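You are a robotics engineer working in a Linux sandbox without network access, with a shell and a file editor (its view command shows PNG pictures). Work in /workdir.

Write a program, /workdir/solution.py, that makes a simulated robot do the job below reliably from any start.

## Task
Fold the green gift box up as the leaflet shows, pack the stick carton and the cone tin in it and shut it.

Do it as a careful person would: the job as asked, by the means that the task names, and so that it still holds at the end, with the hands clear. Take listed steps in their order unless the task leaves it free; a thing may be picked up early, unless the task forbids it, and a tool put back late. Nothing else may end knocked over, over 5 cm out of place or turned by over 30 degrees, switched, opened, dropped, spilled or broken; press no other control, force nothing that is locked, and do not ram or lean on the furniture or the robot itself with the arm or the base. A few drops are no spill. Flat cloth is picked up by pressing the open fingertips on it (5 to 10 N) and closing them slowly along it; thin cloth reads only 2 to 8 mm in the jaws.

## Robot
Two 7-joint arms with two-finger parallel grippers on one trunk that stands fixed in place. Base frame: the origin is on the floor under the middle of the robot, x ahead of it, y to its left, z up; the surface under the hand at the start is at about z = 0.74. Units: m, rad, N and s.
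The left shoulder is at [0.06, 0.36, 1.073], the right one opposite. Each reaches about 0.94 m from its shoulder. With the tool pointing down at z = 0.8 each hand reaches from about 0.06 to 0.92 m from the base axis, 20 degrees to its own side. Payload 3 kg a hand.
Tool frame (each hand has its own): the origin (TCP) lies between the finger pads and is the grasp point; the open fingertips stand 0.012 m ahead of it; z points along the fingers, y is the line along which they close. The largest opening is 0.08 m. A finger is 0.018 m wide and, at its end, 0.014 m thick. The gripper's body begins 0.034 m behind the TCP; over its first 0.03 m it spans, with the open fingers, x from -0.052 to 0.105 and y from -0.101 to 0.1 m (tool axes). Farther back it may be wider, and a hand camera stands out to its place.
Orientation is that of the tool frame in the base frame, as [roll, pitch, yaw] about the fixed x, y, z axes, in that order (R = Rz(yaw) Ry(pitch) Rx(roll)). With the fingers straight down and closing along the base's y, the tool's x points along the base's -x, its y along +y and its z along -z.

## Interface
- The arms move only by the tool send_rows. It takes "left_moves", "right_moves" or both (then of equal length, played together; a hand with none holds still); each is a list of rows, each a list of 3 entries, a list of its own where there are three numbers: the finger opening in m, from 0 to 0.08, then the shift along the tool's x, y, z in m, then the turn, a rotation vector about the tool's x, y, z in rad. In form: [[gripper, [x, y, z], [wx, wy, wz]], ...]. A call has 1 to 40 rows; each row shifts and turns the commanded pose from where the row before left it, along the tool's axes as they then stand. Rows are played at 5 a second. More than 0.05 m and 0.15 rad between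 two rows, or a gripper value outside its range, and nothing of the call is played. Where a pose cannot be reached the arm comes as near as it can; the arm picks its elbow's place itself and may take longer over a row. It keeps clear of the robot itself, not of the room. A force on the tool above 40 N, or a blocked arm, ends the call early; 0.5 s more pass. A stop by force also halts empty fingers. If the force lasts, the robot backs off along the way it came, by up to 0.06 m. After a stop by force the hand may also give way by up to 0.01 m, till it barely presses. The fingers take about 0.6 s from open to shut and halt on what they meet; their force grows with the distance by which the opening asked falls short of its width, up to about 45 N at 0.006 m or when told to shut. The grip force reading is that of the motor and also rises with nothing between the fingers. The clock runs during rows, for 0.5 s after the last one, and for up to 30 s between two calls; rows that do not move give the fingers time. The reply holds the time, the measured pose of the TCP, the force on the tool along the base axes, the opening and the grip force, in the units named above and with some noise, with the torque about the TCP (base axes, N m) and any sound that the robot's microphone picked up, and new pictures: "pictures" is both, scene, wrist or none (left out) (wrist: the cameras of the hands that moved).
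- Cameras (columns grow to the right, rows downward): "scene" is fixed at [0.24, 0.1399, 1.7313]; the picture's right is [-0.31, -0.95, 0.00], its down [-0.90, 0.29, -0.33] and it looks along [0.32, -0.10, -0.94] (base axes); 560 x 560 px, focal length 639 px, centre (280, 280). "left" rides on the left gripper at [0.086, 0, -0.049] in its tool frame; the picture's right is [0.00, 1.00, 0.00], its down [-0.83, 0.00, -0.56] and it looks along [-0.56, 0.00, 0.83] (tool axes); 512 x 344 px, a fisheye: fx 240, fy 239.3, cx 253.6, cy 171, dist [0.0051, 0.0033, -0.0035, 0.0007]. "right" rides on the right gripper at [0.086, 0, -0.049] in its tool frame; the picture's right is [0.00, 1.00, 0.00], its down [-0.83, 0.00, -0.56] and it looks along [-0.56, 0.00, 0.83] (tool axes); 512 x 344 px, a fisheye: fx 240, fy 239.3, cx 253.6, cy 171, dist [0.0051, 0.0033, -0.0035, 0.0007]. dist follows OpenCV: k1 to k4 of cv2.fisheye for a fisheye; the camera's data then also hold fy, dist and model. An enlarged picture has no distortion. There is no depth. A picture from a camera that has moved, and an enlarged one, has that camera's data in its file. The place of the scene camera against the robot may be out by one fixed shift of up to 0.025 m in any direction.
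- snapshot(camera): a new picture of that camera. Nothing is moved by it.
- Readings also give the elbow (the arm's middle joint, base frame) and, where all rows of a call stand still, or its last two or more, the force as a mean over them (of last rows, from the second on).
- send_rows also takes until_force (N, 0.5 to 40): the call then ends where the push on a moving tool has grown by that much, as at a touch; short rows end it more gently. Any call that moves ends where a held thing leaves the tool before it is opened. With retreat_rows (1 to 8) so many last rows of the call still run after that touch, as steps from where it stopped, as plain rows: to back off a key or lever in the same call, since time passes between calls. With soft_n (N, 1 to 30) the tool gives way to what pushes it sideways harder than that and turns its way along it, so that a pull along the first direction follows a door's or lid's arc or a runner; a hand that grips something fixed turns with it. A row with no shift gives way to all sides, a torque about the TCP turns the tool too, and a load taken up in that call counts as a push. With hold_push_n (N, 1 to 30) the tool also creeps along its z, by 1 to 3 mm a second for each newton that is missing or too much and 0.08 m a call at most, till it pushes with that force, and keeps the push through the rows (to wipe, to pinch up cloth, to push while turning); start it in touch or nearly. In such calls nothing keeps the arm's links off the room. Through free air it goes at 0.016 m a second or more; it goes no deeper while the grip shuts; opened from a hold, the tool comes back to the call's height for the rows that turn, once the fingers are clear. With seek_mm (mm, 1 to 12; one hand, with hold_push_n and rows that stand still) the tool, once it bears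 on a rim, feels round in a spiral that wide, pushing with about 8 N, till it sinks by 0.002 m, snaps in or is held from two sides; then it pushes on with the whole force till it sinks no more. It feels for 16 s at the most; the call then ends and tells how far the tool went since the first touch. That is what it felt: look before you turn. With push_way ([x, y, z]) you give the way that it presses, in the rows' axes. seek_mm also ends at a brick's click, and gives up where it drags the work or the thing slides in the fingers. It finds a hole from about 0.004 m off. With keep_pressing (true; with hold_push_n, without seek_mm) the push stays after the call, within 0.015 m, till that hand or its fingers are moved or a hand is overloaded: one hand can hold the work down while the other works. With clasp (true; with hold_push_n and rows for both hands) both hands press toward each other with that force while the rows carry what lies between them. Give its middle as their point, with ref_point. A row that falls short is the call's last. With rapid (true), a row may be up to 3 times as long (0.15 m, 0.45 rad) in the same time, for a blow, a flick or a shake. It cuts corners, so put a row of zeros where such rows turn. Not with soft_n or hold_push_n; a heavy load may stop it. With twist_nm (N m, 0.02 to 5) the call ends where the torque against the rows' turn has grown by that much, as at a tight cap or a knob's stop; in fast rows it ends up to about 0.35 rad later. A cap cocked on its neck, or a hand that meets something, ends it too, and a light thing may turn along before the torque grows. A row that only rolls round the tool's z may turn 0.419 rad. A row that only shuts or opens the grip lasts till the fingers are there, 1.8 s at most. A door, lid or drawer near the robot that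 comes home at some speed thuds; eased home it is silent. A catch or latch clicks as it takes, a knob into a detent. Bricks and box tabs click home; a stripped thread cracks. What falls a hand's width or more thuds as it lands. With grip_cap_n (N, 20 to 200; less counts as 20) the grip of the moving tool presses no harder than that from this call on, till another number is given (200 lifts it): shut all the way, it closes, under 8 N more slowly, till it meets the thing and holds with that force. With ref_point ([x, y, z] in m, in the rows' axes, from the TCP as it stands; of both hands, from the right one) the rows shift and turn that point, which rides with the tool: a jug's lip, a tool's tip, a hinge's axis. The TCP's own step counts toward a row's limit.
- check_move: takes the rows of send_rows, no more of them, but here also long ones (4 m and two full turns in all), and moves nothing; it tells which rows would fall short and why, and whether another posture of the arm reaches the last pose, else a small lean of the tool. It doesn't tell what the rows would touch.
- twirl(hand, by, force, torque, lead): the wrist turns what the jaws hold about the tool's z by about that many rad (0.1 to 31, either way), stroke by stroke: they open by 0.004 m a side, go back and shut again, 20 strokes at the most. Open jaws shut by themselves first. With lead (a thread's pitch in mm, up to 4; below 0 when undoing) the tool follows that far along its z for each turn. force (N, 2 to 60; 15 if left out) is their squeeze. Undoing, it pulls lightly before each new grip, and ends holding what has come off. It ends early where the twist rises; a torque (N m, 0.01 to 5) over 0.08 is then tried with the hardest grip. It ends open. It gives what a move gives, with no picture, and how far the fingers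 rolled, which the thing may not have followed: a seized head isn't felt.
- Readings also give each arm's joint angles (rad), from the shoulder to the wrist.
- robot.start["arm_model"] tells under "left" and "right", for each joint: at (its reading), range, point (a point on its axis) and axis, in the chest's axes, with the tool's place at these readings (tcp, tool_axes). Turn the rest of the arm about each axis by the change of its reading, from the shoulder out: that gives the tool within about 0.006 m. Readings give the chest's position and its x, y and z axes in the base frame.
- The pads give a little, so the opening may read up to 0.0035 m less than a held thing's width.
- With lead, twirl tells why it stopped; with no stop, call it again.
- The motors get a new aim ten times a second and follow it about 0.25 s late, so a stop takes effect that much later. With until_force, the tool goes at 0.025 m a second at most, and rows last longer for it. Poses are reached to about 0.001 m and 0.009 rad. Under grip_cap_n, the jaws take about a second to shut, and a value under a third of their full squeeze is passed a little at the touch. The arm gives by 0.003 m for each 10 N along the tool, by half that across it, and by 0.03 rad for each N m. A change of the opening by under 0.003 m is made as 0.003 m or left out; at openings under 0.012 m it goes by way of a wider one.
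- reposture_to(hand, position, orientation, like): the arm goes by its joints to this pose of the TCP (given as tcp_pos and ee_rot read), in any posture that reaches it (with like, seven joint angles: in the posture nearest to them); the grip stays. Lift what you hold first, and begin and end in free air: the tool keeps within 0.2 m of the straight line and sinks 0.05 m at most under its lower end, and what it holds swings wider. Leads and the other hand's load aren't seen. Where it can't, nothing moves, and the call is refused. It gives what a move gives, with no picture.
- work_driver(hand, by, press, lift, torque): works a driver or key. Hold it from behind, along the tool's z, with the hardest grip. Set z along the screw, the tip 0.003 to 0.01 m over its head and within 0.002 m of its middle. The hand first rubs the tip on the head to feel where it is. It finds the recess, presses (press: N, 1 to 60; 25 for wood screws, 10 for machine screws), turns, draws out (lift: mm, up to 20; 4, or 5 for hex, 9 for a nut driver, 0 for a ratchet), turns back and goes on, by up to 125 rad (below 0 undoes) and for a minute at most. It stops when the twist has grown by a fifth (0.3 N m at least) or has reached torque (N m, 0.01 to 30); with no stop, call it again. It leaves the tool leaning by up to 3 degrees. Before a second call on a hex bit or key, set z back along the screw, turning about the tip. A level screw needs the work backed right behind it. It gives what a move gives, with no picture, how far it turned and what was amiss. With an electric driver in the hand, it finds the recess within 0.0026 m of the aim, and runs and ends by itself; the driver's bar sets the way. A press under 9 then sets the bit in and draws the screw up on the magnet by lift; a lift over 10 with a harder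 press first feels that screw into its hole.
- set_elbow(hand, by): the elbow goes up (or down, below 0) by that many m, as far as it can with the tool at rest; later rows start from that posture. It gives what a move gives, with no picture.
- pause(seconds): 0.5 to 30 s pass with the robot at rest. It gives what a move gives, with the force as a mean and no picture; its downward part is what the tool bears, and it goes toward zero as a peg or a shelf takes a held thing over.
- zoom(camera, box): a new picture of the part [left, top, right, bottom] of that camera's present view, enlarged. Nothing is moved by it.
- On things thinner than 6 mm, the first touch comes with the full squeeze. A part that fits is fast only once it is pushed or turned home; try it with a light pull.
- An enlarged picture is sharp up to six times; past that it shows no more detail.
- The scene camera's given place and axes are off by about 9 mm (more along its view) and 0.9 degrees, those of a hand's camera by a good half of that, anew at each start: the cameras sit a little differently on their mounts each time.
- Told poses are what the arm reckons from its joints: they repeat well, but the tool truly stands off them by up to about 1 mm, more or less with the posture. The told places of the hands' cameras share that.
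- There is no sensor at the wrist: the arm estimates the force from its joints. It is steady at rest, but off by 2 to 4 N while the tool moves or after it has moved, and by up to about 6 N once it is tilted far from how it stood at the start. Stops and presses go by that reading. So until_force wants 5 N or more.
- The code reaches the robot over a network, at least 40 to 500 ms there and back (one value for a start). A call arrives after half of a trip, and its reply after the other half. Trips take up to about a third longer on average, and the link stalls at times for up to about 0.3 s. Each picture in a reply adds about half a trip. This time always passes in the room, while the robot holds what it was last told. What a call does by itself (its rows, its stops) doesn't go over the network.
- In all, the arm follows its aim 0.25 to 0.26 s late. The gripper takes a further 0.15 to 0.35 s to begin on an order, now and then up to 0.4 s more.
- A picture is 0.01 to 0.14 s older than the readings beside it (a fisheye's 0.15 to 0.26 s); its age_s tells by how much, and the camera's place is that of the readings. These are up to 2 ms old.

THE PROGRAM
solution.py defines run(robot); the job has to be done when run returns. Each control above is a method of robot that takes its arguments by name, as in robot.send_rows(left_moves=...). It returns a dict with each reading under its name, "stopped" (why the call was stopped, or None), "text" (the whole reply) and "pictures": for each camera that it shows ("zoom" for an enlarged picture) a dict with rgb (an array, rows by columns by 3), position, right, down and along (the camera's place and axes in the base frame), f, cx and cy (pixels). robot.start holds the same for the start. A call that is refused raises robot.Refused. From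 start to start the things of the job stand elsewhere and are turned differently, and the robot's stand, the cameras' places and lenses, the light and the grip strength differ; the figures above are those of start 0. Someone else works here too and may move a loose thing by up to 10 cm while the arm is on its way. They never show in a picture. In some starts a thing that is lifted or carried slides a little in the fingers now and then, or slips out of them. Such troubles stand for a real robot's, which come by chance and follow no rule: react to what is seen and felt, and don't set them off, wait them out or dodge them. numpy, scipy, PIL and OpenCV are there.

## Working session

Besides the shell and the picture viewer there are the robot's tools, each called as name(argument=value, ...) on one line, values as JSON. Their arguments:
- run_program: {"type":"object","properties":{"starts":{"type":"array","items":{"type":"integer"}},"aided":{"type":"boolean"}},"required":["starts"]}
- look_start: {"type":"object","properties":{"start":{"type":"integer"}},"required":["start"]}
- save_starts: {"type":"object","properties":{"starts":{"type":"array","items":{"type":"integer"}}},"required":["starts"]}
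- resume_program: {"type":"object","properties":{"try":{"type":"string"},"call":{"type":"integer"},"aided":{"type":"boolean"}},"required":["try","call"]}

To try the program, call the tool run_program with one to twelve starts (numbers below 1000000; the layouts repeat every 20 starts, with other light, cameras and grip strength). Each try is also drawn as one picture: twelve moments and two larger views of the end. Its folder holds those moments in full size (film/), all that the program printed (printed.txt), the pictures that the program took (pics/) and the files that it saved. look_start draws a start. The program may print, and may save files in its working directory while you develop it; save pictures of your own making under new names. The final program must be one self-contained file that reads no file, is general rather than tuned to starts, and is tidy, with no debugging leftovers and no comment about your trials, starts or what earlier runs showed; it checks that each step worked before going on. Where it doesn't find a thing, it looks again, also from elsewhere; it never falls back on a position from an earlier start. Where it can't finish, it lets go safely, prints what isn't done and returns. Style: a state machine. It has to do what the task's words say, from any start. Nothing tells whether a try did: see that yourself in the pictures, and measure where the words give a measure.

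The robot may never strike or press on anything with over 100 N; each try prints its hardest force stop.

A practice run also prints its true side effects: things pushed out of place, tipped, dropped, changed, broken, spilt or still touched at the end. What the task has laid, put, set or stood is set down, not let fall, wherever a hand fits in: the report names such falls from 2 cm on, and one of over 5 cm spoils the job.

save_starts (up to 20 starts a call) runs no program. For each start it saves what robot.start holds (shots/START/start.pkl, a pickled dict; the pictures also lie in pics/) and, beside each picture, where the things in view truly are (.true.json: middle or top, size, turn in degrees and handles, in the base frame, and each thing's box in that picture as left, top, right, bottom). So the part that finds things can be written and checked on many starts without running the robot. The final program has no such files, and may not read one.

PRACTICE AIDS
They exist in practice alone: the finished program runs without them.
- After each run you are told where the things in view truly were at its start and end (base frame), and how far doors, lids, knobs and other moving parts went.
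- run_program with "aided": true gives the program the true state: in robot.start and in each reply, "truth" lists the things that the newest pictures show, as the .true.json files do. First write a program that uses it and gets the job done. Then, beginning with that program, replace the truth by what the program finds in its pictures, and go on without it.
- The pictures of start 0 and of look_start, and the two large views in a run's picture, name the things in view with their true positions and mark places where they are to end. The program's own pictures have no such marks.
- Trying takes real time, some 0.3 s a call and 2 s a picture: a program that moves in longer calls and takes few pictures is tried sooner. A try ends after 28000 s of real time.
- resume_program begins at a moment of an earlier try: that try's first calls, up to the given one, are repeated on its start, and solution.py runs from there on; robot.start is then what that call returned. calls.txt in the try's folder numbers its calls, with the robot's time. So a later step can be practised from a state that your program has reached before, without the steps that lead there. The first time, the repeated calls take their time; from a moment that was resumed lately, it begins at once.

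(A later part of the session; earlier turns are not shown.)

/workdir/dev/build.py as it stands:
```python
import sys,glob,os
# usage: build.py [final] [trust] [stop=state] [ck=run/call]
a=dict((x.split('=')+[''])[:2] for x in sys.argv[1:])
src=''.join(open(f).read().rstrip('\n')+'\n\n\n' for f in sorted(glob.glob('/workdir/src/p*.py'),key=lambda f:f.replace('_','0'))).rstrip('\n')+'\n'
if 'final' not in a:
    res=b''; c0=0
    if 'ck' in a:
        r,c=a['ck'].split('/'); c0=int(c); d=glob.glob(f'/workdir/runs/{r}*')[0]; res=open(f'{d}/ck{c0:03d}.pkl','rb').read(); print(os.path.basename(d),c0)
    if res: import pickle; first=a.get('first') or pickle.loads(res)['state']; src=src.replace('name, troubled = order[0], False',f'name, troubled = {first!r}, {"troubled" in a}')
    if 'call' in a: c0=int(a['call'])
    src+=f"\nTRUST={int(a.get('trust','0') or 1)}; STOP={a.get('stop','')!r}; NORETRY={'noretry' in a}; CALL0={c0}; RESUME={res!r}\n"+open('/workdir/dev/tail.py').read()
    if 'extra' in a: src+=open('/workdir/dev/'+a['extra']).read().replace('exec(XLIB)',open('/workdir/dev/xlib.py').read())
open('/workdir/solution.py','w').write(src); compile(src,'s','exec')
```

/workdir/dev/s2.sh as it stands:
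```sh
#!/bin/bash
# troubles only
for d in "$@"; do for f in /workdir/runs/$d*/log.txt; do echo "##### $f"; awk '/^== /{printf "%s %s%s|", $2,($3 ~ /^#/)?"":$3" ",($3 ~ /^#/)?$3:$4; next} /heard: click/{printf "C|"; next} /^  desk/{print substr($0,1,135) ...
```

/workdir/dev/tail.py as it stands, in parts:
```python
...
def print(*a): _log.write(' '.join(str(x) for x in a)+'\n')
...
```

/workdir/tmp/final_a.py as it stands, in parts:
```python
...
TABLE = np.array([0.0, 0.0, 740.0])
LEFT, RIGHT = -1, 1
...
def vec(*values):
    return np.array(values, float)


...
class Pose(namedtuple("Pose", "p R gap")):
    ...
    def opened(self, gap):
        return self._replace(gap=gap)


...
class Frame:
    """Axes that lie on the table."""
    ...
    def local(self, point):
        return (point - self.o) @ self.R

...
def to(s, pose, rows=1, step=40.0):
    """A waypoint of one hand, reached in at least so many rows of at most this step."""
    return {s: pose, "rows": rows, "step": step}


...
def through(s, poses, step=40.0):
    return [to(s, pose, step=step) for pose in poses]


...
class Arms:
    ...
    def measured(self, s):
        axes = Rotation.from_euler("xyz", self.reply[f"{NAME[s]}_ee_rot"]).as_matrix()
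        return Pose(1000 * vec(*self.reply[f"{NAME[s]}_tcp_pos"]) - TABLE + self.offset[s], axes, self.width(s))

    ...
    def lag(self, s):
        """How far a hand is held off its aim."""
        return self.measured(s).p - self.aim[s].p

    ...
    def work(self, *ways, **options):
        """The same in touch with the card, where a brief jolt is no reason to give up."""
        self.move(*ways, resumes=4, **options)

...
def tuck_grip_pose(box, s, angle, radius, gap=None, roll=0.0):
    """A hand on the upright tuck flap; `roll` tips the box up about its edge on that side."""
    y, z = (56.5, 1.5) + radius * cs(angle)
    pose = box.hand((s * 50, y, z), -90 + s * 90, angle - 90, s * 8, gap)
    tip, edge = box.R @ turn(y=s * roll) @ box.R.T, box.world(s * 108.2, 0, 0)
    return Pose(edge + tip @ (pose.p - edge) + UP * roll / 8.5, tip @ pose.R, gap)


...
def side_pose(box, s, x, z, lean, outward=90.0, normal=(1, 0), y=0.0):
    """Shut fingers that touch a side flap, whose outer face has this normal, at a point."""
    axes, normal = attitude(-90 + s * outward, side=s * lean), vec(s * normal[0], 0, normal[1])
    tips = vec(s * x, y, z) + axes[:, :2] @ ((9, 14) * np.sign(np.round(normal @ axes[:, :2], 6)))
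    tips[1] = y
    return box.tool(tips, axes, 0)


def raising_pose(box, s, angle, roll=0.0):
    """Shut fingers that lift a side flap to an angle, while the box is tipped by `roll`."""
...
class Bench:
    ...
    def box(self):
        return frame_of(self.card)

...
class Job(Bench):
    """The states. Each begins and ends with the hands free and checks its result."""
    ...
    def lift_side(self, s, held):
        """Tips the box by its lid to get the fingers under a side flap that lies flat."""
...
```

run_program(starts=[127,128,129], aided=true)

```text
start 127: the program ran to its end; ended at 673 s after 303 calls; force stops 1, the hardest at 40 N; side effects: stick carton was let fall 3 cm into its place; picture: runs/117_start127/film.png
truly, at the start (base frame, m): green gift box middle [0.546, -0.105, 0.741], turned -77.0 degrees; stick carton middle [0.551, 0.315, 0.749], turned 63.0 degrees; green gift box inside top [0.55, -0.104, 0.743], turned -77.0 degrees; cone tin middle [0.495, -0.349, 0.749], turned 19.0 degrees; green gift box right inner wall middle [0.591, -0.306, 0.741], turned to 0.0 degrees (shut 90.0, open 0.0); green gift box right wall top middle [0.583, -0.274, 0.741], turned to 0.0 degrees (shut 90.0, open 0.0); green gift box right front ear middle [0.49, -0.251, 0.741], turned to -0.0 degrees (shut 90.0, open 0.0); green gift box right outer wall middle [0.576, -0.241, 0.741], turned to 0.0 degrees (shut 90.0, open 0.0); green gift box left inner wall middle [0.501, 0.096, 0.741], turned to 0.0 degrees (shut 90.0, open 0.0); green gift box left wall top middle [0.508, 0.064, 0.741], turned to 0.0 degrees (shut 90.0, open 0.0); green gift box left back ear middle [0.601, 0.04, 0.741], turned to 0.0 degrees (shut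 90.0, open 0.0); green gift box left outer wall middle [0.516, 0.03, 0.741], turned to -0.0 degrees (shut 90.0, open 0.0); green gift box right back ear middle [0.658, -0.213, 0.741], turned to 0.0 degrees (shut 90.0, open 0.0); green gift box left lid wing middle [0.689, 0.049, 0.741], turned to 0.0 degrees (shut 90.0, open 0.0); green gift box front wall middle [0.461, -0.124, 0.741], turned to 0.0 degrees (shut 90.0, open 0.0); green gift box left front ear middle [0.434, 0.003, 0.741], turned to -0.0 degrees (shut 90.0, open 0.0)
truly, at the end (base frame, m): green gift box right wall top middle [0.483, -0.046, 0.803], turned to 87.6 degrees (shut 90.0, open 0.0); green gift box left wall top middle [0.479, 0.164, 0.803], turned to 86.7 degrees (shut 90.0, open 0.0); green gift box right outer wall middle [0.483, -0.049, 0.772], turned to 89.5 degrees (shut 90.0, open 0.0); green gift box left outer wall middle [0.479, 0.168, 0.772], turned to 89.6 degrees (shut 90.0, open 0.0); green gift box right lid wing middle [0.483, -0.036, 0.779], turned to 94.6 degrees (shut 90.0, open 0.0); green gift box left lid wing middle [0.48, 0.154, 0.779], turned to 95.3 degrees (shut 90.0, open 0.0); green gift box right inner wall middle [0.483, -0.042, 0.773], turned to 91.7 degrees (shut 90.0, open 0.0); green gift box left inner wall middle [0.479, 0.161, 0.773], turned to 92.6 degrees (shut 90.0, open 0.0); green gift box lid middle [0.481, 0.059, 0.802], turned to 89.8 degrees (shut 90.0, open 0.0); green gift box tuck flap middle [0.427, 0.058, 0.773], turned to 89.8 degrees (shut 90.0, open 0.0); green gift box front wall middle [0.424, 0.058, 0.772], turned to 89.2 degrees (shut 90.0, open 0.0)
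truly, parts that move: green gift box right inner wall turns from 90 (shut) to 0 (open) degrees: 0 at the start, 0 to 109.5 on the way, 91.7 at the end; green gift box right wall top turns from 90 (shut) to 0 (open) degrees: 0 at the start, 0 to 99.2 on the way, 87.6 at the end; green gift box right front ear turns from 90 (shut) to 0 (open) degrees: -0 at the start, -60 to 90 on the way, 89.5 at the end; green gift box right outer wall turns from 90 (shut) to 0 (open) degrees: 0 at the start, 0 to 90.4 on the way, 89.5 at the end; green gift box left inner wall turns from 90 (shut) to 0 (open) degrees: 0 at the start, 0 to 109.8 on the way, 92.6 at the end; green gift box left wall top turns from 90 (shut) to 0 (open) degrees: 0 at the start, -0.5 to 99 on the way, 86.7 at the end; green gift box left back ear turns from 90 (shut) to 0 (open) degrees: 0 at the start, -20.1 to 90 on the way, 89.5 at the end; green gift box left outer wall turns from 90 (shut) to 0 (open) degrees: -0 at the start, -0 to 90.4 on the way, 89.6 at the end

start 128: the program ran to its end; ended at 641 s after 268 calls; force stops 1, the hardest at 40 N; side effects: stick carton was let fall 4 cm into its place; picture: runs/117_start128/film.png
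truly, at the start (base frame, m): green gift box middle [0.482, 0.05, 0.741], turned -115.0 degrees; stick carton middle [0.523, 0.372, 0.749], turned 153.0 degrees; green gift box inside top [0.485, 0.049, 0.743], turned -115.0 degrees; cone tin middle [0.552, -0.26, 0.749], turned 114.0 degrees; green gift box right lid wing middle [0.59, -0.13, 0.741], turned to 0.0 degrees (shut 90.0, open 0.0); green gift box right back ear middle [0.506, -0.104, 0.741], turned to 0.0 degrees (shut 90.0, open 0.0); green gift box lid middle [0.639, -0.021, 0.741], turned to -0.0 degrees (shut 90.0, open 0.0); green gift box tuck flap middle [0.713, -0.055, 0.741], turned to -0.0 degrees (shut 90.0, open 0.0); green gift box back wall middle [0.561, 0.014, 0.741], turned to -0.0 degrees (shut 90.0, open 0.0); green gift box left inner wall middle [0.567, 0.238, 0.741], turned to 0.0 degrees (shut 90.0, open 0.0); green gift box right outer wall middle [0.424, -0.076, 0.741], turned to 0.0 degrees (shut 90.0, open 0.0); green gift box right wall top middle [0.41, -0.107, 0.741], turned to 0.0 degrees (shut 90.0, open 0.0); green gift box left wall top middle [0.554, 0.207, 0.741], turned to 0.0 degrees (shut 90.0, open 0.0); green gift box right inner wall middle [0.396, -0.137, 0.741], turned to 0.0 degrees (shut 90.0, open 0.0); green gift box left lid wing middle [0.689, 0.087, 0.741], turned to 0.0 degrees (shut 90.0, open 0.0); green gift box left front ear middle [0.458, 0.204, 0.741], turned to -0.0 degrees (shut 90.0, open 0.0)
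truly, at the end (base frame, m): green gift box right wall top middle [0.479, -0.047, 0.803], turned to 89.1 degrees (shut 90.0, open 0.0); green gift box left wall top middle [0.476, 0.164, 0.803], turned to 87.0 degrees (shut 90.0, open 0.0); green gift box right outer wall middle [0.479, -0.05, 0.772], turned to 89.5 degrees (shut 90.0, open 0.0); green gift box left outer wall middle [0.476, 0.167, 0.772], turned to 89.5 degrees (shut 90.0, open 0.0); green gift box right inner wall middle [0.479, -0.043, 0.773], turned to 90.2 degrees (shut 90.0, open 0.0); green gift box left inner wall middle [0.476, 0.16, 0.773], turned to 92.3 degrees (shut 90.0, open 0.0); green gift box lid middle [0.478, 0.059, 0.8], turned to 90.9 degrees (shut 90.0, open 0.0); green gift box front wall middle [0.421, 0.058, 0.772], turned to 89.1 degrees (shut 90.0, open 0.0); green gift box back wall middle [0.534, 0.06, 0.772], turned to 91.2 degrees (shut 90.0, open 0.0)
truly, parts that move: green gift box right lid wing turns from 90 (shut) to 0 (open) degrees: 0 at the start, 0 to 163.9 on the way, 96.1 at the end; green gift box right back ear turns from 90 (shut) to 0 (open) degrees: 0 at the start, -19.3 to 90 on the way, 89.5 at the end; green gift box lid turns from 90 (shut) to 0 (open) degrees: -0 at the start, -1.1 to 90.9 on the way, 90.9 at the end; green gift box tuck flap turns from 90 (shut) to 0 (open) degrees: -0 at the start, -0.2 to 119.6 on the way, 88.7 at the end; green gift box back wall turns from 90 (shut) to 0 (open) degrees: -0 at the start, -0 to 144.5 on the way, 91.2 at the end; green gift box left inner wall turns from 90 (shut) to 0 (open) degrees: 0 at the start, 0 to 109.6 on the way, 92.3 at the end; green gift box right outer wall turns from 90 (shut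) to 0 (open) degrees: 0 at the start, 0 to 90.4 on the way, 89.5 at the end; green gift box right wall top turns from 90 (shut) to 0 (open) degrees: 0 at the start, -0.1 to 99.1 on the way, 89.1 at the end

start 129: the program ran to its end; ended at 673 s after 284 calls; force stops 2, the hardest at 40 N; side effects: stick carton was let fall 3 cm into its place; picture: runs/117_start129/film.png
truly, at the start (base frame, m): green gift box middle [0.423, -0.116, 0.741], turned -109.0 degrees; stick carton middle [0.471, 0.23, 0.749], turned 50.0 degrees; green gift box inside top [0.427, -0.118, 0.743], turned -109.0 degrees; cone tin middle [0.399, -0.418, 0.749], turned 125.0 degrees; green gift box left wall top middle [0.479, 0.047, 0.741], turned to 0.0 degrees (shut 90.0, open 0.0); green gift box left inner wall middle [0.49, 0.079, 0.741], turned to 0.0 degrees (shut 90.0, open 0.0); green gift box left outer wall middle [0.468, 0.015, 0.741], turned to -0.0 degrees (shut 90.0, open 0.0); green gift box left back ear middle [0.546, -0.021, 0.741], turned to 0.0 degrees (shut 90.0, open 0.0); green gift box left front ear middle [0.384, 0.034, 0.741], turned to -0.0 degrees (shut 90.0, open 0.0); green gift box right lid wing middle [0.548, -0.286, 0.741], turned to 0.0 degrees (shut 90.0, open 0.0); green gift box left lid wing middle [0.626, -0.059, 0.741], turned to 0.0 degrees (shut 90.0, open 0.0); green gift box right back ear middle [0.462, -0.267, 0.741], turned to 0.0 degrees (shut 90.0, open 0.0); green gift box back wall middle [0.506, -0.145, 0.741], turned to -0.0 degrees (shut 90.0, open 0.0); green gift box front wall middle [0.341, -0.088, 0.741], turned to 0.0 degrees (shut 90.0, open 0.0); green gift box right inner wall middle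 [0.356, -0.312, 0.741], turned to 0.0 degrees (shut 90.0, open 0.0); green gift box right wall top middle [0.367, -0.28, 0.741], turned to 0.0 degrees (shut 90.0, open 0.0)
truly, at the end (base frame, m): green gift box right wall top middle [0.475, -0.046, 0.803], turned to 88.5 degrees (shut 90.0, open 0.0); green gift box left wall top middle [0.479, 0.165, 0.803], turned to 88.9 degrees (shut 90.0, open 0.0); green gift box right outer wall middle [0.475, -0.049, 0.772], turned to 89.5 degrees (shut 90.0, open 0.0); green gift box left outer wall middle [0.479, 0.168, 0.772], turned to 89.5 degrees (shut 90.0, open 0.0); green gift box right lid wing middle [0.476, -0.035, 0.779], turned to 96.1 degrees (shut 90.0, open 0.0); green gift box right inner wall middle [0.475, -0.042, 0.773], turned to 90.8 degrees (shut 90.0, open 0.0); green gift box left lid wing middle [0.479, 0.154, 0.779], turned to 95.8 degrees (shut 90.0, open 0.0); green gift box left inner wall middle [0.479, 0.161, 0.773], turned to 90.4 degrees (shut 90.0, open 0.0); green gift box lid middle [0.477, 0.06, 0.801], turned to 90.4 degrees (shut 90.0, open 0.0); green gift box tuck flap middle [0.423, 0.061, 0.772], turned to 89.2 degrees (shut 90.0, open 0.0); green gift box front wall middle [0.42, 0.061, 0.772], turned to 89.1 degrees (shut 90.0, open 0.0); green gift box back wall middle [0.533, 0.059, 0.772], turned to 91.2 degrees (shut 90.0, open 0.0); leaflet middle [0.826, -0.116, 0.873], turned -90.0 degrees; folded orange t-shirt middle [0.469, 0.672, 0.791], turned -90.0 degrees; folded orange t-shirt middle [0.476, 0.672, 0.771], turned -89.0 degrees; folded orange t-shirt middle [0.463, 0.677, 0.75], turned -91.0 degrees
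truly, parts that move: green gift box left wall top turns from 90 (shut) to 0 (open) degrees: 0 at the start, -0.6 to 98.9 on the way, 88.9 at the end; green gift box left inner wall turns from 90 (shut) to 0 (open) degrees: 0 at the start, 0 to 109.9 on the way, 90.4 at the end; green gift box left outer wall turns from 90 (shut) to 0 (open) degrees: -0 at the start, -0 to 90.4 on the way, 89.5 at the end; green gift box left back ear turns from 90 (shut) to 0 (open) degrees: 0 at the start, -18.8 to 89.8 on the way, 89.5 at the end; green gift box left front ear turns from 90 (shut) to 0 (open) degrees: -0 at the start, -56 to 90 on the way, 89.5 at the end; green gift box right lid wing turns from 90 (shut) to 0 (open) degrees: 0 at the start, 0 to 163.3 on the way, 96.1 at the end; green gift box left lid wing turns from 90 (shut) to 0 (open) degrees: 0 at the start, 0 to 163.3 on the way, 95.8 at the end; green gift box right back ear turns from 90 (shut) to 0 (open) degrees: 0 at the start, -18.8 to 90 on the way, 89.5 at the end
```

```bash
cd /workdir; bash dev/s2.sh 117; grep -n "right side" -A12 runs/117_start127/log.txt | cut -c1-260 | head -60; grep -n "wing" -A4 runs/117_start128/log.txt | cut -c1-200|head -40
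```

```text
##### /workdir/runs/117_start127/log.txt
survey #0|align #12|  desk [ 396.  -687.   865.2  -30. ] card [ 545.4 -106.   -77.2] {'stick carton': (array([548., 313.]), 63), 'cone tin': (array([ 496.,
crease #42|front wall #59|back wall #79|right ears #98|left ears #118|left side #136|C|right side #157|C|tin #179|carton #190|inspection #201| cone tin [ 43.9 -23.1] -53 true| stick carton [-20.7  21.8] 7 tr|inspection #210| cone tin [ 43.5 -21.2] -52 true| stick carton [-21.7  23.4] 7 tr|inspection #219| cone tin [ 45.6 -21.4] -52 true| stick carton [-19.4  23.1] 7 tr|inspection #228| cone tin [ 45.8 -20.8] -7 true 
  NOTE #234 510s stopped in row 11 (left hand):  at 40 N l[ 0.3  0.6  0.4  2.2 -1.2  0.7  1.9] r[ 0.3 -0.2  0.   2.6  0.3  0.7 -1.1]
inspection #238|right wing #242|left wing #263|tuck flap #277|lid #290|
END
##### /workdir/runs/117_start128/log.txt
survey #0|align #12|  desk [ 348.  -588.   827.7   -7.5] card [ 482.    49.5 -114.4] {'stick carton': (array([522., 369.]), -27), 'cone tin': (array([ 553.
align #42|crease #51|front wall #68|
  NOTE #85 185s stopped in row 8 (right hand):  at 40 N l[ 2.   0.6 -0.9  2.6 -0.5 -0.1  1.6] r[ 0.1  0.7  0.5  2.  -0.1  0.8 -2.5]
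back wall #89|right ears #109|left ears #129|left side #147|C|right side #169|C|tin #190|carton #201|inspection #212| cone tin [ 43.8 -19.9] 44 true | stick carton [ 3.  19.9] 12 tru|right wing #216|left wing #229|tuck flap #243|lid #256|
END
##### /workdir/runs/117_start129/log.txt
survey #0|align #12|  desk [ 249. -738.  729. -120.] card [ 423.3 -116.8 -109. ] {'stick carton': (array([472., 228.]), 50), 'cone tin': (array([ 397., -41
crease #32|front wall #49|
  NOTE #60 110s stopped in row 10 (right hand):  at 40 N l[ 0.9  0.4  0.1  2.5 -0.5  0.2  1.5] r[ 0.4  0.6  0.3  2.2  0.1  0.8 -2.6]
  at front:1484 > require:1031
  #73 true {'pitch': 14.3, 'x': 394.3, 'y': -29.0, 'yaw': -90.0} {'stick carton': [615.0, 352.0, 9.0], 'cone tin': [399.0, -418.0, 9.0]}
front wall: the front stands at -0 degrees
front wall #83|
  NOTE #97 197s stopped in row 2 (right hand):  at 40 N l[ 0.7  0.4  0.3  2.5 -0.8  0.3  1.7] r[ 0.2  0.6  0.4  2.2  0.   0.8 -2.5]
back wall #105|right ears #125|left ears #145|left side #163|C|right side #185|C|tin #206|carton #217|inspection #228| cone tin [ 42.6 -19. ] -44 true| stick carton [-0.5 21.1] 13 tru|right wing #232|left wing #245|tuck flap #259|lid #272|
END
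32:== right side #157 350s
33-  look #159 350s ag 0.97 at [476.9  59.4 -89. ] cpu 0.2 err [ 0.6 -0.5] 0.2 rfe=82/70
34-  look #163 358s ag 0.99 at [477.1  59.6 -88.6] cpu 0.2 err [ 0.4 -0.6] 0.5 
35-  NOTE #171 389s send_rows heard: click, click
36-  look #179 402s ag 0.98 at [477.3  59.5 -88.7] cpu 0.2 err [0.5 0.3] 0.3 
37-== tin #179 402s
38-  look #190 422s ag 0.97 at [477.   59.3 -88.7] cpu 0.2 err [0.7 0. ] 0.3 
39-== carton #190 422s
40-  look #201 441s ag 0.98 at [479.9  28.9 -82.4] cpu 0.2 err [-0.5  0.7] 0.4 
41-== inspection #201 441s
42-  packed cone tin [ 43.9 -23.1] -53 true (array([ 43.5, -20.8,  12. ]), 63)
43-  packed stick carton [-20.7  21.8] 7 true (array([-22.1,  24.2,  12. ]), 6)
44-  look #210 459s ag 0.97 at [482.1  22.4 -82.7] cpu 0.3 err [ 0.9 -0.4] 0.2 
48:== right wing #216 499s
49-  look #220 506s ag 0.90 at [479.1  61.6 -89.5] cpu 0.2 err [-1.6  1.8] -0.6 
50-  look #229 530s ag 0.94 at [478.6  59.7 -89. ] cpu 1.7 err [-0.1  0.9] -0.4 rw=97/102
51:== left wing #229 530s
52-  look #233 539s ag 0.98 at [478.8  57.2 -88.9] cpu 0.1 err [2.6 1. ] -0.1 
53-  look #243 564s ag 0.92 at [478.6  59.7 -89.3] cpu 1.6 err [-0.   0.6] -0.4 lw=95/84 rw=97/100
54-== tuck flap #243 564s
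55-  look #256 606s ag 0.91 at [478.2  60.7 -89.4] cpu 1.1 err [-0.3  0.2] -0.4 tuck=nan/48 lw=95/85 rw=96/101
```

```bash
cd /workdir; cat > solution.py <<'E'
import numpy as np
def run(robot):
    r=robot.start
    print(r['text'][:1500])
    T={}
    for c in ('scene','left','right'):
        x=robot.snapshot(camera=c)
        for t in x.get('truth') or []: T[t['name']]=t
    for k,t in T.items():
        if 'right' in k or k=='green gift box' or 'lid' in k or 'back wall' in k or 'tuck' in k: print(k,np.round(np.array(t['centre'])*1000,1),t.get('now'),t.get('yaw'),t.get('tilt'))
E
```

```text
(no output)
```

resume_program(try="runs/116_start127", call=186, aided=true)

```text
start 127: the program ran to its end; ended at 413 s after 3 calls; force stops 0; side effects: gift mailer flap is still touched; picture: runs/118_start127/film.png
truly, at the start (base frame, m): green gift box middle [0.546, -0.105, 0.741], turned -77.0 degrees; stick carton middle [0.551, 0.315, 0.749], turned 63.0 degrees; green gift box inside top [0.55, -0.104, 0.743], turned -77.0 degrees; cone tin middle [0.495, -0.349, 0.749], turned 19.0 degrees; green gift box right inner wall middle [0.591, -0.306, 0.741], turned to 0.0 degrees (shut 90.0, open 0.0); green gift box right wall top middle [0.583, -0.274, 0.741], turned to 0.0 degrees (shut 90.0, open 0.0); green gift box right front ear middle [0.49, -0.251, 0.741], turned to -0.0 degrees (shut 90.0, open 0.0); green gift box right outer wall middle [0.576, -0.241, 0.741], turned to 0.0 degrees (shut 90.0, open 0.0); green gift box left inner wall middle [0.501, 0.096, 0.741], turned to 0.0 degrees (shut 90.0, open 0.0); green gift box left wall top middle [0.508, 0.064, 0.741], turned to 0.0 degrees (shut 90.0, open 0.0);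 green gift box left back ear middle [0.601, 0.04, 0.741], turned to 0.0 degrees (shut 90.0, open 0.0); green gift box left outer wall middle [0.516, 0.03, 0.741], turned to -0.0 degrees (shut 90.0, open 0.0); green gift box right back ear middle [0.658, -0.213, 0.741], turned to 0.0 degrees (shut 90.0, open 0.0); green gift box left lid wing middle [0.689, 0.049, 0.741], turned to 0.0 degrees (shut 90.0, open 0.0); green gift box front wall middle [0.461, -0.124, 0.741], turned to 0.0 degrees (shut 90.0, open 0.0); green gift box left front ear middle [0.434, 0.003, 0.741], turned to -0.0 degrees (shut 90.0, open 0.0)
truly, at the end (base frame, m): green gift box middle [0.478, 0.06, 0.742], turned -89.0 degrees; stick carton middle [0.628, 0.351, 0.749], turned 90.0 degrees; green gift box inside top [0.482, 0.06, 0.743], turned -89.0 degrees; green gift box right inner wall middle [0.483, -0.133, 0.78], turned to 0.9 degrees (shut 90.0, open 0.0); green gift box right wall top middle [0.482, -0.111, 0.755], turned to 38.0 degrees (shut 90.0, open 0.0); green gift box tuck flap middle [0.536, 0.061, 0.939], turned to 0.3 degrees (shut 90.0, open 0.0); green gift box right outer wall middle [0.481, -0.079, 0.747], turned to 10.2 degrees (shut 90.0, open 0.0); green gift box right back ear middle [0.514, -0.053, 0.771], turned to 69.3 degrees (shut 90.0, open 0.0); green gift box lid middle [0.536, 0.061, 0.857], turned to 0.8 degrees (shut 90.0, open 0.0); green gift box right front ear middle [0.448, -0.049, 0.771], turned to 83.1 degrees (shut 90.0, open 0.0); green gift box left lid wing middle [0.533, 0.181, 0.858], turned to 0.0 degrees (shut 90.0, open 0.0); green gift box left wall top middle [0.475, 0.165, 0.803], turned to 89.8 degrees (shut 90.0, open 0.0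); green gift box back wall middle [0.535, 0.061, 0.772], turned to 88.9 degrees (shut 90.0, open 0.0); green gift box left outer wall middle [0.475, 0.168, 0.772], turned to 89.5 degrees (shut 90.0, open 0.0); green gift box front wall middle [0.421, 0.058, 0.772], turned to 88.4 degrees (shut 90.0, open 0.0)
truly, parts that move: green gift box right inner wall turns from 90 (shut) to 0 (open) degrees: 0 at the start, -0.1 to 11.5 on the way, 0.9 at the end; green gift box right wall top turns from 90 (shut) to 0 (open) degrees: 0 at the start, 0 to 38 on the way, 38 at the end; green gift box right front ear turns from 90 (shut) to 0 (open) degrees: -0 at the start, -50.5 to 90.8 on the way, 83.1 at the end; green gift box right outer wall turns from 90 (shut) to 0 (open) degrees: 0 at the start, 0 to 11.6 on the way, 10.2 at the end; green gift box left inner wall turns from 90 (shut) to 0 (open) degrees: 0 at the start, 0 to 108.3 on the way, 89.5 at the end; green gift box left wall top turns from 90 (shut) to 0 (open) degrees: 0 at the start, -0.5 to 99 on the way, 89.8 at the end; green gift box left back ear turns from 90 (shut) to 0 (open) degrees: 0 at the start, -19.7 to 89.8 on the way, 89.5 at the end; green gift box left outer wall turns from 90 (shut) to 0 (open) degrees: -0 at the start, -0 to 90.3 on the way, 89.5 at the end
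time: 412.6
left_tcp_pos: [0.5348, 0.1128, 0.9561]
left_ee_rot: [-3.142, 0.15, 1.595]
left_force: [-0.6, -1.5, 5.4]
left_ft_torque: [-0.2, -0.05, -0.03]
left_width: 0.0027
left_finger_force: 33.9
left_joint angles: [0.525, 0.093, -0.072, 2.295, 0.22, 0.696, -1.257]
left_elbow: [0.1591, 0.3091, 1.38]
right_tcp_pos: [0.4795, -0.1555, 0.7668]
right_ee_rot: [3.141, 0.611, -1.552]
right_force: [-0.8, 0.0, -0.8]
right_ft_torque: [-0.12, -0.31, 0.05]
right_width: 0.0
right_finger_force: 27.2
right_joint angles: [0.23, 0.45, 0.143, 2.398, 1.435, 0.517, -2.595]
right_elbow: [0.263, -0.3001, 1.322]
left joints allow a turn about the tool's z of: [2.443, -3.316]
right joints allow a turn about the tool's z of: [4.538, -1.047]
chest position: [-0.0001, 0.0001, 1.073]
chest axes: [[1.0, 0.0, 0.0001], [0.0, 1.0, 0.0], [-0.0001, 0.0, 1.0]]
green gift box [478.  60. 742.] None -89.0 0
green gift box right inner wall [ 483. -133.  780.] 0.9 None None
green gift box right wall top [ 482. -111.  755.] 38.0 None None
green gift box tuck flap [536.  61. 939.] 0.3 None None
green gift box right outer wall [481. -79. 747.] 10.2 None None
green gift box right back ear [514. -53. 771.] 69.3 None None
green gift box lid [536.  61. 857.] 0.8 None None
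green gift box right front ear [448. -49. 771.] 83.1 None None
green gift box left lid wing [533. 181. 858.] 0.0 None None
green gift box right lid wing [539. -58. 858.] 0.1 None None
green gift box back wall [535.  61. 772.] 88.9 None None
```

```bash
cd /workdir; cat > dev/probe_lift.py <<'E'
def probe(robot, arms, box, tag):
    T={}
    for c in ('scene','right'):
        x=robot.snapshot(camera=c)
        for t in x.get('truth') or []: T[t['name'].replace('green gift box ','')]=t
    o=tag
    for k in ('green gift box','right outer wall','right wall top','right inner wall','lid','back wall'):
        if k in T:
            p=box.local(1000*vec(*T[k]['centre'])-TABLE)
            o+=f" | {k[-10:]} {p[0]:.0f},{p[2]:.0f} {T[k].get('now',T[k].get('tilt'))}"
    m=box.local(arms.measured(RIGHT).p)
    print(o,f"| tcp {m[0]:.1f},{m[2]:.1f}", np.round(arms.lag(LEFT),1), np.round(arms.lag(RIGHT),1))
def run(robot):
    job=Job(robot); arms=job.arms; job.card=dict(x=478,y=60,yaw=-88.9); box=held=job.box; s=RIGHT
    arms.aim={LEFT:tuck_grip_pose(held,LEFT,90,199.5,0),RIGHT:arms.aim[RIGHT].opened(0)}
    print('aim-measured',arms.lag(LEFT),box.local(arms.aim[RIGHT].p),box.local(side_pose(box,s,260,100,20).p))
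    def holder(radius, roll=0.0):
        return {-s: tuck_grip_pose(held, -s, 90, radius, 0, roll)}
    probe(robot,arms,box,'start')
    for i,w in enumerate([to(s, side_pose(box, s, 250, 30, 30)) | holder(203, 8.5), to(s, side_pose(box, s, 230, 18, 30), 2), to(s, raising_pose(box, s, 0, 8.5), 3), *(to(s, raising_pose(box, s, 24 * t, 8.5 * (1 - t))) | holder(203, 8.5 * (1 - t)) for t in np.linspace(0.2, 1, 5))]):
        arms.work(w); probe(robot,arms,box,str(i))
E
python3 dev/build.py final && cat dev/probe_lift.py >> solution.py && python3 -m py_compile solution.py && echo ok
```

```text
ok
```

resume_program(try="runs/116_start127", call=185, aided=true)

```text
start 127: the program ran to its end; ended at 417 s after 26 calls; force stops 0; side effects: gift mailer flap is still touched; picture: runs/119_start127/film.png
truly, at the start (base frame, m): green gift box middle [0.546, -0.105, 0.741], turned -77.0 degrees; stick carton middle [0.551, 0.315, 0.749], turned 63.0 degrees; green gift box inside top [0.55, -0.104, 0.743], turned -77.0 degrees; cone tin middle [0.495, -0.349, 0.749], turned 19.0 degrees; green gift box right inner wall middle [0.591, -0.306, 0.741], turned to 0.0 degrees (shut 90.0, open 0.0); green gift box right wall top middle [0.583, -0.274, 0.741], turned to 0.0 degrees (shut 90.0, open 0.0); green gift box right front ear middle [0.49, -0.251, 0.741], turned to -0.0 degrees (shut 90.0, open 0.0); green gift box right outer wall middle [0.576, -0.241, 0.741], turned to 0.0 degrees (shut 90.0, open 0.0); green gift box left inner wall middle [0.501, 0.096, 0.741], turned to 0.0 degrees (shut 90.0, open 0.0); green gift box left wall top middle [0.508, 0.064, 0.741], turned to 0.0 degrees (shut 90.0, open 0.0); green gift box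 left back ear middle [0.601, 0.04, 0.741], turned to 0.0 degrees (shut 90.0, open 0.0); green gift box left outer wall middle [0.516, 0.03, 0.741], turned to -0.0 degrees (shut 90.0, open 0.0); green gift box right back ear middle [0.658, -0.213, 0.741], turned to 0.0 degrees (shut 90.0, open 0.0); green gift box left lid wing middle [0.689, 0.049, 0.741], turned to 0.0 degrees (shut 90.0, open 0.0); green gift box front wall middle [0.461, -0.124, 0.741], turned to 0.0 degrees (shut 90.0, open 0.0); green gift box left front ear middle [0.434, 0.003, 0.741], turned to -0.0 degrees (shut 90.0, open 0.0)
truly, at the end (base frame, m): green gift box middle [0.477, 0.06, 0.742], turned -89.0 degrees; stick carton middle [0.628, 0.351, 0.749], turned 90.0 degrees; green gift box inside top [0.481, 0.061, 0.743], turned -89.0 degrees; cone tin middle [0.481, -0.382, 0.749], turned 19.0 degrees; green gift box right inner wall middle [0.482, -0.133, 0.779], turned to -0.1 degrees (shut 90.0, open 0.0); green gift box right wall top middle [0.481, -0.11, 0.754], turned to 37.9 degrees (shut 90.0, open 0.0); green gift box tuck flap middle [0.536, 0.061, 0.94], turned to 0.3 degrees (shut 90.0, open 0.0); green gift box right outer wall middle [0.481, -0.078, 0.747], turned to 9.7 degrees (shut 90.0, open 0.0); green gift box right back ear middle [0.514, -0.052, 0.771], turned to 69.3 degrees (shut 90.0, open 0.0); green gift box lid middle [0.535, 0.062, 0.858], turned to 0.7 degrees (shut 90.0, open 0.0); green gift box right front ear middle [0.447, -0.048, 0.771], turned to 83.1 degrees (shut 90.0, open 0.0); green gift box left lid wing middle [0.532, 0.181, 0.859], turned to 0.0 degrees (shut 90.0, open 0.0); green gift box right lid wing middle [0.538, -0.058, 0.858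], turned to 0.1 degrees (shut 90.0, open 0.0); green gift box left wall top middle [0.474, 0.165, 0.803], turned to 89.8 degrees (shut 90.0, open 0.0); green gift box back wall middle [0.534, 0.062, 0.772], turned to 88.9 degrees (shut 90.0, open 0.0); green gift box left back ear middle [0.506, 0.166, 0.772], turned to 89.5 degrees (shut 90.0, open 0.0)
truly, parts that move: green gift box right inner wall turns from 90 (shut) to 0 (open) degrees: 0 at the start, -0.1 to 11.5 on the way, -0.1 at the end; green gift box right wall top turns from 90 (shut) to 0 (open) degrees: 0 at the start, 0 to 37.9 on the way, 37.9 at the end; green gift box right front ear turns from 90 (shut) to 0 (open) degrees: -0 at the start, -50.5 to 90.8 on the way, 83.1 at the end; green gift box right outer wall turns from 90 (shut) to 0 (open) degrees: 0 at the start, 0 to 11.6 on the way, 9.7 at the end; green gift box left inner wall turns from 90 (shut) to 0 (open) degrees: 0 at the start, 0 to 108.3 on the way, 89.5 at the end; green gift box left wall top turns from 90 (shut) to 0 (open) degrees: 0 at the start, -0.5 to 99 on the way, 89.8 at the end; green gift box left back ear turns from 90 (shut) to 0 (open) degrees: 0 at the start, -19.7 to 89.8 on the way, 89.5 at the end; green gift box left outer wall turns from 90 (shut) to 0 (open) degrees: -0 at the start, -0 to 90.3 on the way, 89.5 at the end
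aim-measured [1.2023456  0.15478946 3.21678318] [271.20185422  -2.50684396 107.7       ] [ 2.72561475e+02 -1.71266976e-14  1.08198130e+02]
start | n gift box -0,2 0 | outer wall 138,6 9.2 | t wall top 171,14 37.9 | inner wall 193,38 -0.1 | lid 0,117 0.7 | back wall 0,32 88.8 | tcp 271.2,107.7 [1.2 0.2 3.2] [0. 0. 0.]
0 | n gift box -3,17 8 | outer wall 134,41 9.2 | t wall top 165,52 37.9 | inner wall 184,80 -0.1 | lid -19,132 0.4 | back wall -8,48 88.9 | tcp 263.5,36.2 [ 0.5 -0.5 -0.8] [-0.1  0.2  0.3]
1 | n gift box -3,17 8 | outer wall 134,41 9.2 | t wall top 165,53 37.9 | inner wall 184,80 -0.1 | lid -19,132 0.4 | back wall -7,48 88.9 | tcp 243.6,24.6 [ 0.5 -0.9 -0.6] [-0.9  0.1  0.7]
2 | n gift box -3,17 8 | outer wall 134,41 9.2 | t wall top 165,52 37.9 | inner wall 184,80 -0.1 | lid -19,132 0.4 | back wall -7,48 88.9 | tcp 226.6,25.7 [ 0.5 -0.8 -0.6] [-0.4  0.1  0.3]
3 | n gift box -3,14 6 | outer wall 134,33 9.5 | t wall top 165,44 37.9 | inner wall 185,71 -0.1 | lid -16,129 0.6 | back wall -7,44 88.9 | tcp 224.8,26.8 [ 0.7  0.4 -0.7] [-0.1  0.9  0.9]
4 | n gift box -3,10 5 | outer wall 135,26 9.7 | t wall top 166,37 37.9 | inner wall 187,63 -0.1 | lid -13,126 0.5 | back wall -6,41 88.9 | tcp 224.1,26.7 [ 1.   0.5 -0.4] [-0.5  0.1  0.4]
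5 | n gift box -3,7 3 | outer wall 135,19 9.7 | t wall top 167,29 37.9 | inner wall 189,54 -0.1 | lid -9,124 0.3 | back wall -5,38 88.9 | tcp 221.8,27.7 [ 0.3  0.3 -0.3] [-0.6  0.4  1.1]
6 | n gift box -2,4 1 | outer wall 136,12 9.7 | t wall top 168,20 37.9 | inner wall 190,45 -0.1 | lid -5,120 0.5 | back wall -3,35 88.9 | tcp 219.7,27.8 [ 0.7  0.  -0.1] [-0.2  0.3  0.9]
7 | n gift box -0,2 0 | outer wall 138,7 9.7 | t wall top 170,14 37.9 | inner wall 193,39 -0.1 | lid -1,118 0.7 | back wall -1,33 88.9 | tcp 216.5,27.7 [ 0.9 -0.   0.1] [0.  0.7 0.7]
```

resume_program(try="runs/116_start127", call=163, aided=true)

```text
start 127: the program ran to its end; ended at 369 s after 26 calls; force stops 0; side effects: gift mailer flap is still touched; gift mailer right inner is still touched; picture: runs/120_start127/film.png
truly, at the start (base frame, m): green gift box middle [0.546, -0.105, 0.741], turned -77.0 degrees; stick carton middle [0.551, 0.315, 0.749], turned 63.0 degrees; green gift box inside top [0.55, -0.104, 0.743], turned -77.0 degrees; cone tin middle [0.495, -0.349, 0.749], turned 19.0 degrees; green gift box right inner wall middle [0.591, -0.306, 0.741], turned to 0.0 degrees (shut 90.0, open 0.0); green gift box right wall top middle [0.583, -0.274, 0.741], turned to 0.0 degrees (shut 90.0, open 0.0); green gift box right front ear middle [0.49, -0.251, 0.741], turned to -0.0 degrees (shut 90.0, open 0.0); green gift box right outer wall middle [0.576, -0.241, 0.741], turned to 0.0 degrees (shut 90.0, open 0.0); green gift box left inner wall middle [0.501, 0.096, 0.741], turned to 0.0 degrees (shut 90.0, open 0.0); green gift box left wall top middle [0.508, 0.064, 0.741], turned to 0.0 degrees (shut 90.0, open 0.0); green gift box left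 back ear middle [0.601, 0.04, 0.741], turned to 0.0 degrees (shut 90.0, open 0.0); green gift box left outer wall middle [0.516, 0.03, 0.741], turned to -0.0 degrees (shut 90.0, open 0.0); green gift box right back ear middle [0.658, -0.213, 0.741], turned to 0.0 degrees (shut 90.0, open 0.0); green gift box left lid wing middle [0.689, 0.049, 0.741], turned to 0.0 degrees (shut 90.0, open 0.0); green gift box front wall middle [0.461, -0.124, 0.741], turned to 0.0 degrees (shut 90.0, open 0.0); green gift box left front ear middle [0.434, 0.003, 0.741], turned to -0.0 degrees (shut 90.0, open 0.0)
truly, at the end (base frame, m): green gift box middle [0.479, 0.064, 0.742], turned -89.0 degrees; stick carton middle [0.628, 0.351, 0.749], turned 90.0 degrees; green gift box inside top [0.483, 0.064, 0.744], turned -89.0 degrees; cone tin middle [0.481, -0.382, 0.749], turned 19.0 degrees; green gift box right inner wall middle [0.482, -0.135, 0.774], turned to 12.1 degrees (shut 90.0, open 0.0); green gift box right wall top middle [0.482, -0.108, 0.755], turned to 13.1 degrees (shut 90.0, open 0.0); green gift box tuck flap middle [0.537, 0.063, 0.94], turned to -0.1 degrees (shut 90.0, open 0.0); green gift box right outer wall middle [0.481, -0.075, 0.747], turned to 11.8 degrees (shut 90.0, open 0.0); green gift box lid middle [0.537, 0.064, 0.858], turned to 1.6 degrees (shut 90.0, open 0.0); green gift box right back ear middle [0.515, -0.05, 0.771], turned to 69.3 degrees (shut 90.0, open 0.0); green gift box right front ear middle [0.448, -0.045, 0.771], turned to 82.9 degrees (shut 90.0, open 0.0); green gift box left lid wing middle [0.535, 0.183, 0.86], turned to 0.0 degrees (shut 90.0, open 0.0); green gift box right lid wing middle [0.539, -0.056, 0.858],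 turned to 0.1 degrees (shut 90.0, open 0.0); green gift box left wall top middle [0.478, 0.169, 0.804], turned to 89.9 degrees (shut 90.0, open 0.0); green gift box back wall middle [0.537, 0.064, 0.773], turned to 88.6 degrees (shut 90.0, open 0.0); green gift box left back ear middle [0.51, 0.169, 0.773], turned to 89.5 degrees (shut 90.0, open 0.0)
truly, parts that move: green gift box right inner wall turns from 90 (shut) to 0 (open) degrees: 0 at the start, 0 to 12.1 on the way, 12.1 at the end; green gift box right wall top turns from 90 (shut) to 0 (open) degrees: 0 at the start, 0 to 13.1 on the way, 13.1 at the end; green gift box right front ear turns from 90 (shut) to 0 (open) degrees: -0 at the start, -50.5 to 83.2 on the way, 82.9 at the end; green gift box right outer wall turns from 90 (shut) to 0 (open) degrees: 0 at the start, 0 to 11.8 on the way, 11.8 at the end; green gift box left inner wall turns from 90 (shut) to 0 (open) degrees: 0 at the start, 0 to 108.3 on the way, 89.5 at the end; green gift box left wall top turns from 90 (shut) to 0 (open) degrees: 0 at the start, -0.5 to 99 on the way, 89.9 at the end; green gift box left back ear turns from 90 (shut) to 0 (open) degrees: 0 at the start, -19.7 to 89.8 on the way, 89.5 at the end; green gift box left outer wall turns from 90 (shut) to 0 (open) degrees: -0 at the start, -0 to 90.3 on the way, 89.5 at the end
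aim-measured [ 3.8023456  -0.54521054  3.31678318] [ 2.72847633e+02 -1.38002155e-01  1.07600000e+02] [ 2.72561475e+02 -1.71266976e-14  1.08198130e+02]
start | n gift box -1,2 0 | outer wall 138,2 0.4 | t wall top 172,2 0.8 | inner wall 205,3 0.5 | lid -1,117 0.7 | back wall -1,32 88.8 | tcp 272.8,107.6 [ 3.8 -0.5  3.3] [0. 0. 0.]
0 | n gift box -4,17 8 | outer wall 134,37 0.4 | t wall top 167,42 0.8 | inner wall 200,47 0.5 | lid -20,132 0.2 | back wall -9,48 88.9 | tcp 263.0,36.6 [ 2.6 -0.4 -0.1] [-0.4  0.7  0.7]
1 | n gift box -4,17 8 | outer wall 134,37 0.4 | t wall top 167,42 0.8 | inner wall 200,47 0.5 | lid -20,133 0.2 | back wall -8,48 88.9 | tcp 243.1,24.1 [ 2.9 -0.8  0. ] [0.  0.6 0.2]
2 | n gift box -6,16 8 | outer wall 132,35 1.9 | t wall top 165,41 0.8 | inner wall 198,47 0.5 | lid -21,132 0.3 | back wall -10,47 88.9 | tcp 226.8,25.7 [ 3.  -0.4 -0.2] [-0.5 -0.1  0.3]
3 | n gift box -6,13 6 | outer wall 132,30 4.8 | t wall top 165,37 2.6 | inner wall 197,45 2.2 | lid -18,129 0.6 | back wall -9,44 88.9 | tcp 225.8,26.8 [ 3.3 -0.2 -0.2] [-0.  -0.1  0.9]
4 | n gift box -5,10 4 | outer wall 133,25 7.5 | t wall top 166,32 4.7 | inner wall 198,44 4.3 | lid -13,126 0.7 | back wall -7,41 88.9 | tcp 223.5,26.7 [ 2.9 -0.6 -0.2] [0.1 0.7 0.4]
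5 | n gift box -4,7 3 | outer wall 134,20 10.3 | t wall top 167,28 6.1 | inner wall 197,42 5.5 | lid -10,124 0.9 | back wall -6,39 89.0 | tcp 222.6,27.6 [3.  0.1 0. ] [ 0.1 -0.4  1. ]
6 | n gift box -4,4 1 | outer wall 135,13 10.8 | t wall top 167,21 10.2 | inner wall 196,38 9.4 | lid -6,121 0.8 | back wall -4,35 88.9 | tcp 219.6,27.2 [ 3.2 -0.4  0.3] [-0.6  0.4  0.3]
7 | n gift box -4,2 0 | outer wall 135,7 11.8 | t wall top 168,15 13.1 | inner wall 195,34 12.1 | lid -3,118 1.6 | back wall -3,33 88.6 | tcp 217.0,28.0 [2.9 0.6 1. ] [0.3 0.2 1. ]
```

```bash
cd /workdir; cat > dev/probe_lift.py <<'E'
def probe(robot, arms, box, tag):
    T={}
    for c in ('right',):
        x=robot.snapshot(camera=c)
        for t in x.get('truth') or []: T[t['name'].replace('green gift box ','')]=t
    o=tag
    for k in ('green gift box','right outer wall','right wall top','right inner wall'):
        if k in T:
            p=box.local(1000*vec(*T[k]['centre'])-TABLE)
            o+=f" | {k[-10:]} {p[0]:.0f},{p[2]:.0f} {T[k].get('now',T[k].get('tilt'))}"
    print(o)
def run(robot):
    job=Job(robot); arms=job.arms; job.card=dict(x=478,y=60-OUT,yaw=-88.9); box=job.box; held=Frame(480.6,60,-88.9); s=RIGHT
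    arms.aim={LEFT:tuck_grip_pose(held,LEFT,90,199.5,0),RIGHT:arms.aim[RIGHT].opened(0)}
    job.lift_side(s,held); probe(robot,arms,box,'lifted')
    for g in ((27,30,34,39),(44,50,56),(61,66,71,76,81,86,89)):
        arms.work(*through(s,(raising_pose(box,s,a) for a in g))); probe(robot,arms,box,str(g[-1]))
E
python3 dev/build.py final && cat dev/probe_lift.py >> solution.py && echo "OUT=3" >> solution.py && python3 -m py_compile solution.py && echo ok
```

```text
ok
```

resume_program(try="runs/116_start127", call=163, aided=true)

```text
start 127: the program ran to its end; ended at 372 s after 8 calls; force stops 0; side effects: gift mailer flap is still touched; picture: runs/121_start127/film.png
truly, at the start (base frame, m): green gift box middle [0.546, -0.105, 0.741], turned -77.0 degrees; stick carton middle [0.551, 0.315, 0.749], turned 63.0 degrees; green gift box inside top [0.55, -0.104, 0.743], turned -77.0 degrees; cone tin middle [0.495, -0.349, 0.749], turned 19.0 degrees; green gift box right inner wall middle [0.591, -0.306, 0.741], turned to 0.0 degrees (shut 90.0, open 0.0); green gift box right wall top middle [0.583, -0.274, 0.741], turned to 0.0 degrees (shut 90.0, open 0.0); green gift box right front ear middle [0.49, -0.251, 0.741], turned to -0.0 degrees (shut 90.0, open 0.0); green gift box right outer wall middle [0.576, -0.241, 0.741], turned to 0.0 degrees (shut 90.0, open 0.0); green gift box left inner wall middle [0.501, 0.096, 0.741], turned to 0.0 degrees (shut 90.0, open 0.0); green gift box left wall top middle [0.508, 0.064, 0.741], turned to 0.0 degrees (shut 90.0, open 0.0); green gift box left back ear middle [0.601, 0.04, 0.741], turned to 0.0 degrees (shut 90.0, open 0.0); green gift box left outer wall middle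 [0.516, 0.03, 0.741], turned to -0.0 degrees (shut 90.0, open 0.0); green gift box right back ear middle [0.658, -0.213, 0.741], turned to 0.0 degrees (shut 90.0, open 0.0); green gift box left lid wing middle [0.689, 0.049, 0.741], turned to 0.0 degrees (shut 90.0, open 0.0); green gift box front wall middle [0.461, -0.124, 0.741], turned to 0.0 degrees (shut 90.0, open 0.0); green gift box left front ear middle [0.434, 0.003, 0.741], turned to -0.0 degrees (shut 90.0, open 0.0)
truly, at the end (base frame, m): green gift box middle [0.478, 0.062, 0.742], turned -89.0 degrees; stick carton middle [0.628, 0.351, 0.749], turned 90.0 degrees; green gift box inside top [0.482, 0.062, 0.743], turned -89.0 degrees; green gift box tuck flap middle [0.538, 0.062, 0.939], turned to 0.3 degrees (shut 90.0, open 0.0); green gift box right lid wing middle [0.539, -0.057, 0.858], turned to 0.1 degrees (shut 90.0, open 0.0); green gift box right front ear middle [0.447, -0.047, 0.771], turned to 82.9 degrees (shut 90.0, open 0.0); green gift box right back ear middle [0.514, -0.052, 0.772], turned to 69.4 degrees (shut 90.0, open 0.0); green gift box right inner wall middle [0.481, -0.133, 0.778], turned to -0.2 degrees (shut 90.0, open 0.0); green gift box right outer wall middle [0.48, -0.077, 0.747], turned to 9.5 degrees (shut 90.0, open 0.0); green gift box right wall top middle [0.48, -0.109, 0.754], turned to 36.2 degrees (shut 90.0, open 0.0); green gift box lid middle [0.538, 0.062, 0.857], turned to 2.1 degrees (shut 90.0, open 0.0); green gift box left lid wing middle [0.536, 0.182, 0.858], turned to 0.0 degrees (shut 90.0, open 0.0); green gift box front wall middle [0.421, 0.061, 0.772], turned to 88.1 degrees (shut 90.0, open 0.0); green gift box back wall middle [0.536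, 0.062, 0.772], turned to 87.5 degrees (shut 90.0, open 0.0); green gift box left wall top middle [0.477, 0.167, 0.803], turned to 89.9 degrees (shut 90.0, open 0.0); green gift box left back ear middle [0.509, 0.167, 0.772], turned to 89.5 degrees (shut 90.0, open 0.0)
truly, parts that move: green gift box right inner wall turns from 90 (shut) to 0 (open) degrees: 0 at the start, -0.2 to 13.2 on the way, -0.2 at the end; green gift box right wall top turns from 90 (shut) to 0 (open) degrees: 0 at the start, 0 to 49.7 on the way, 36.2 at the end; green gift box right front ear turns from 90 (shut) to 0 (open) degrees: -0 at the start, -0 to 82.9 on the way, 82.9 at the end; green gift box right outer wall turns from 90 (shut) to 0 (open) degrees: 0 at the start, 0 to 26.9 on the way, 9.5 at the end; green gift box left inner wall turns from 90 (shut) to 0 (open) degrees: 0 at the start, 0 to 89.5 on the way, 89.5 at the end; green gift box left wall top turns from 90 (shut) to 0 (open) degrees: 0 at the start, 0 to 89.9 on the way, 89.9 at the end; green gift box left back ear turns from 90 (shut) to 0 (open) degrees: 0 at the start, 0 to 89.5 on the way, 89.5 at the end; green gift box left outer wall turns from 90 (shut) to 0 (open) degrees: -0 at the start, -0 to 89.5 on the way, 89.5 at the end
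lifted | n gift box -7,2 0 | outer wall 132,7 10.6 | t wall top 165,14 12.2 | inner wall 193,32 11.6
39 | n gift box -5,1 0 | outer wall 132,13 22.1 | t wall top 163,27 21.9 | inner wall 181,54 13.2
56 | n gift box -5,1 0 | outer wall 131,15 26.7 | t wall top 159,32 49.7 | inner wall 160,66 13.2
89 | n gift box -5,2 0 | outer wall 134,7 9.5 | t wall top 166,14 36.2 | inner wall 190,38 -0.2
```

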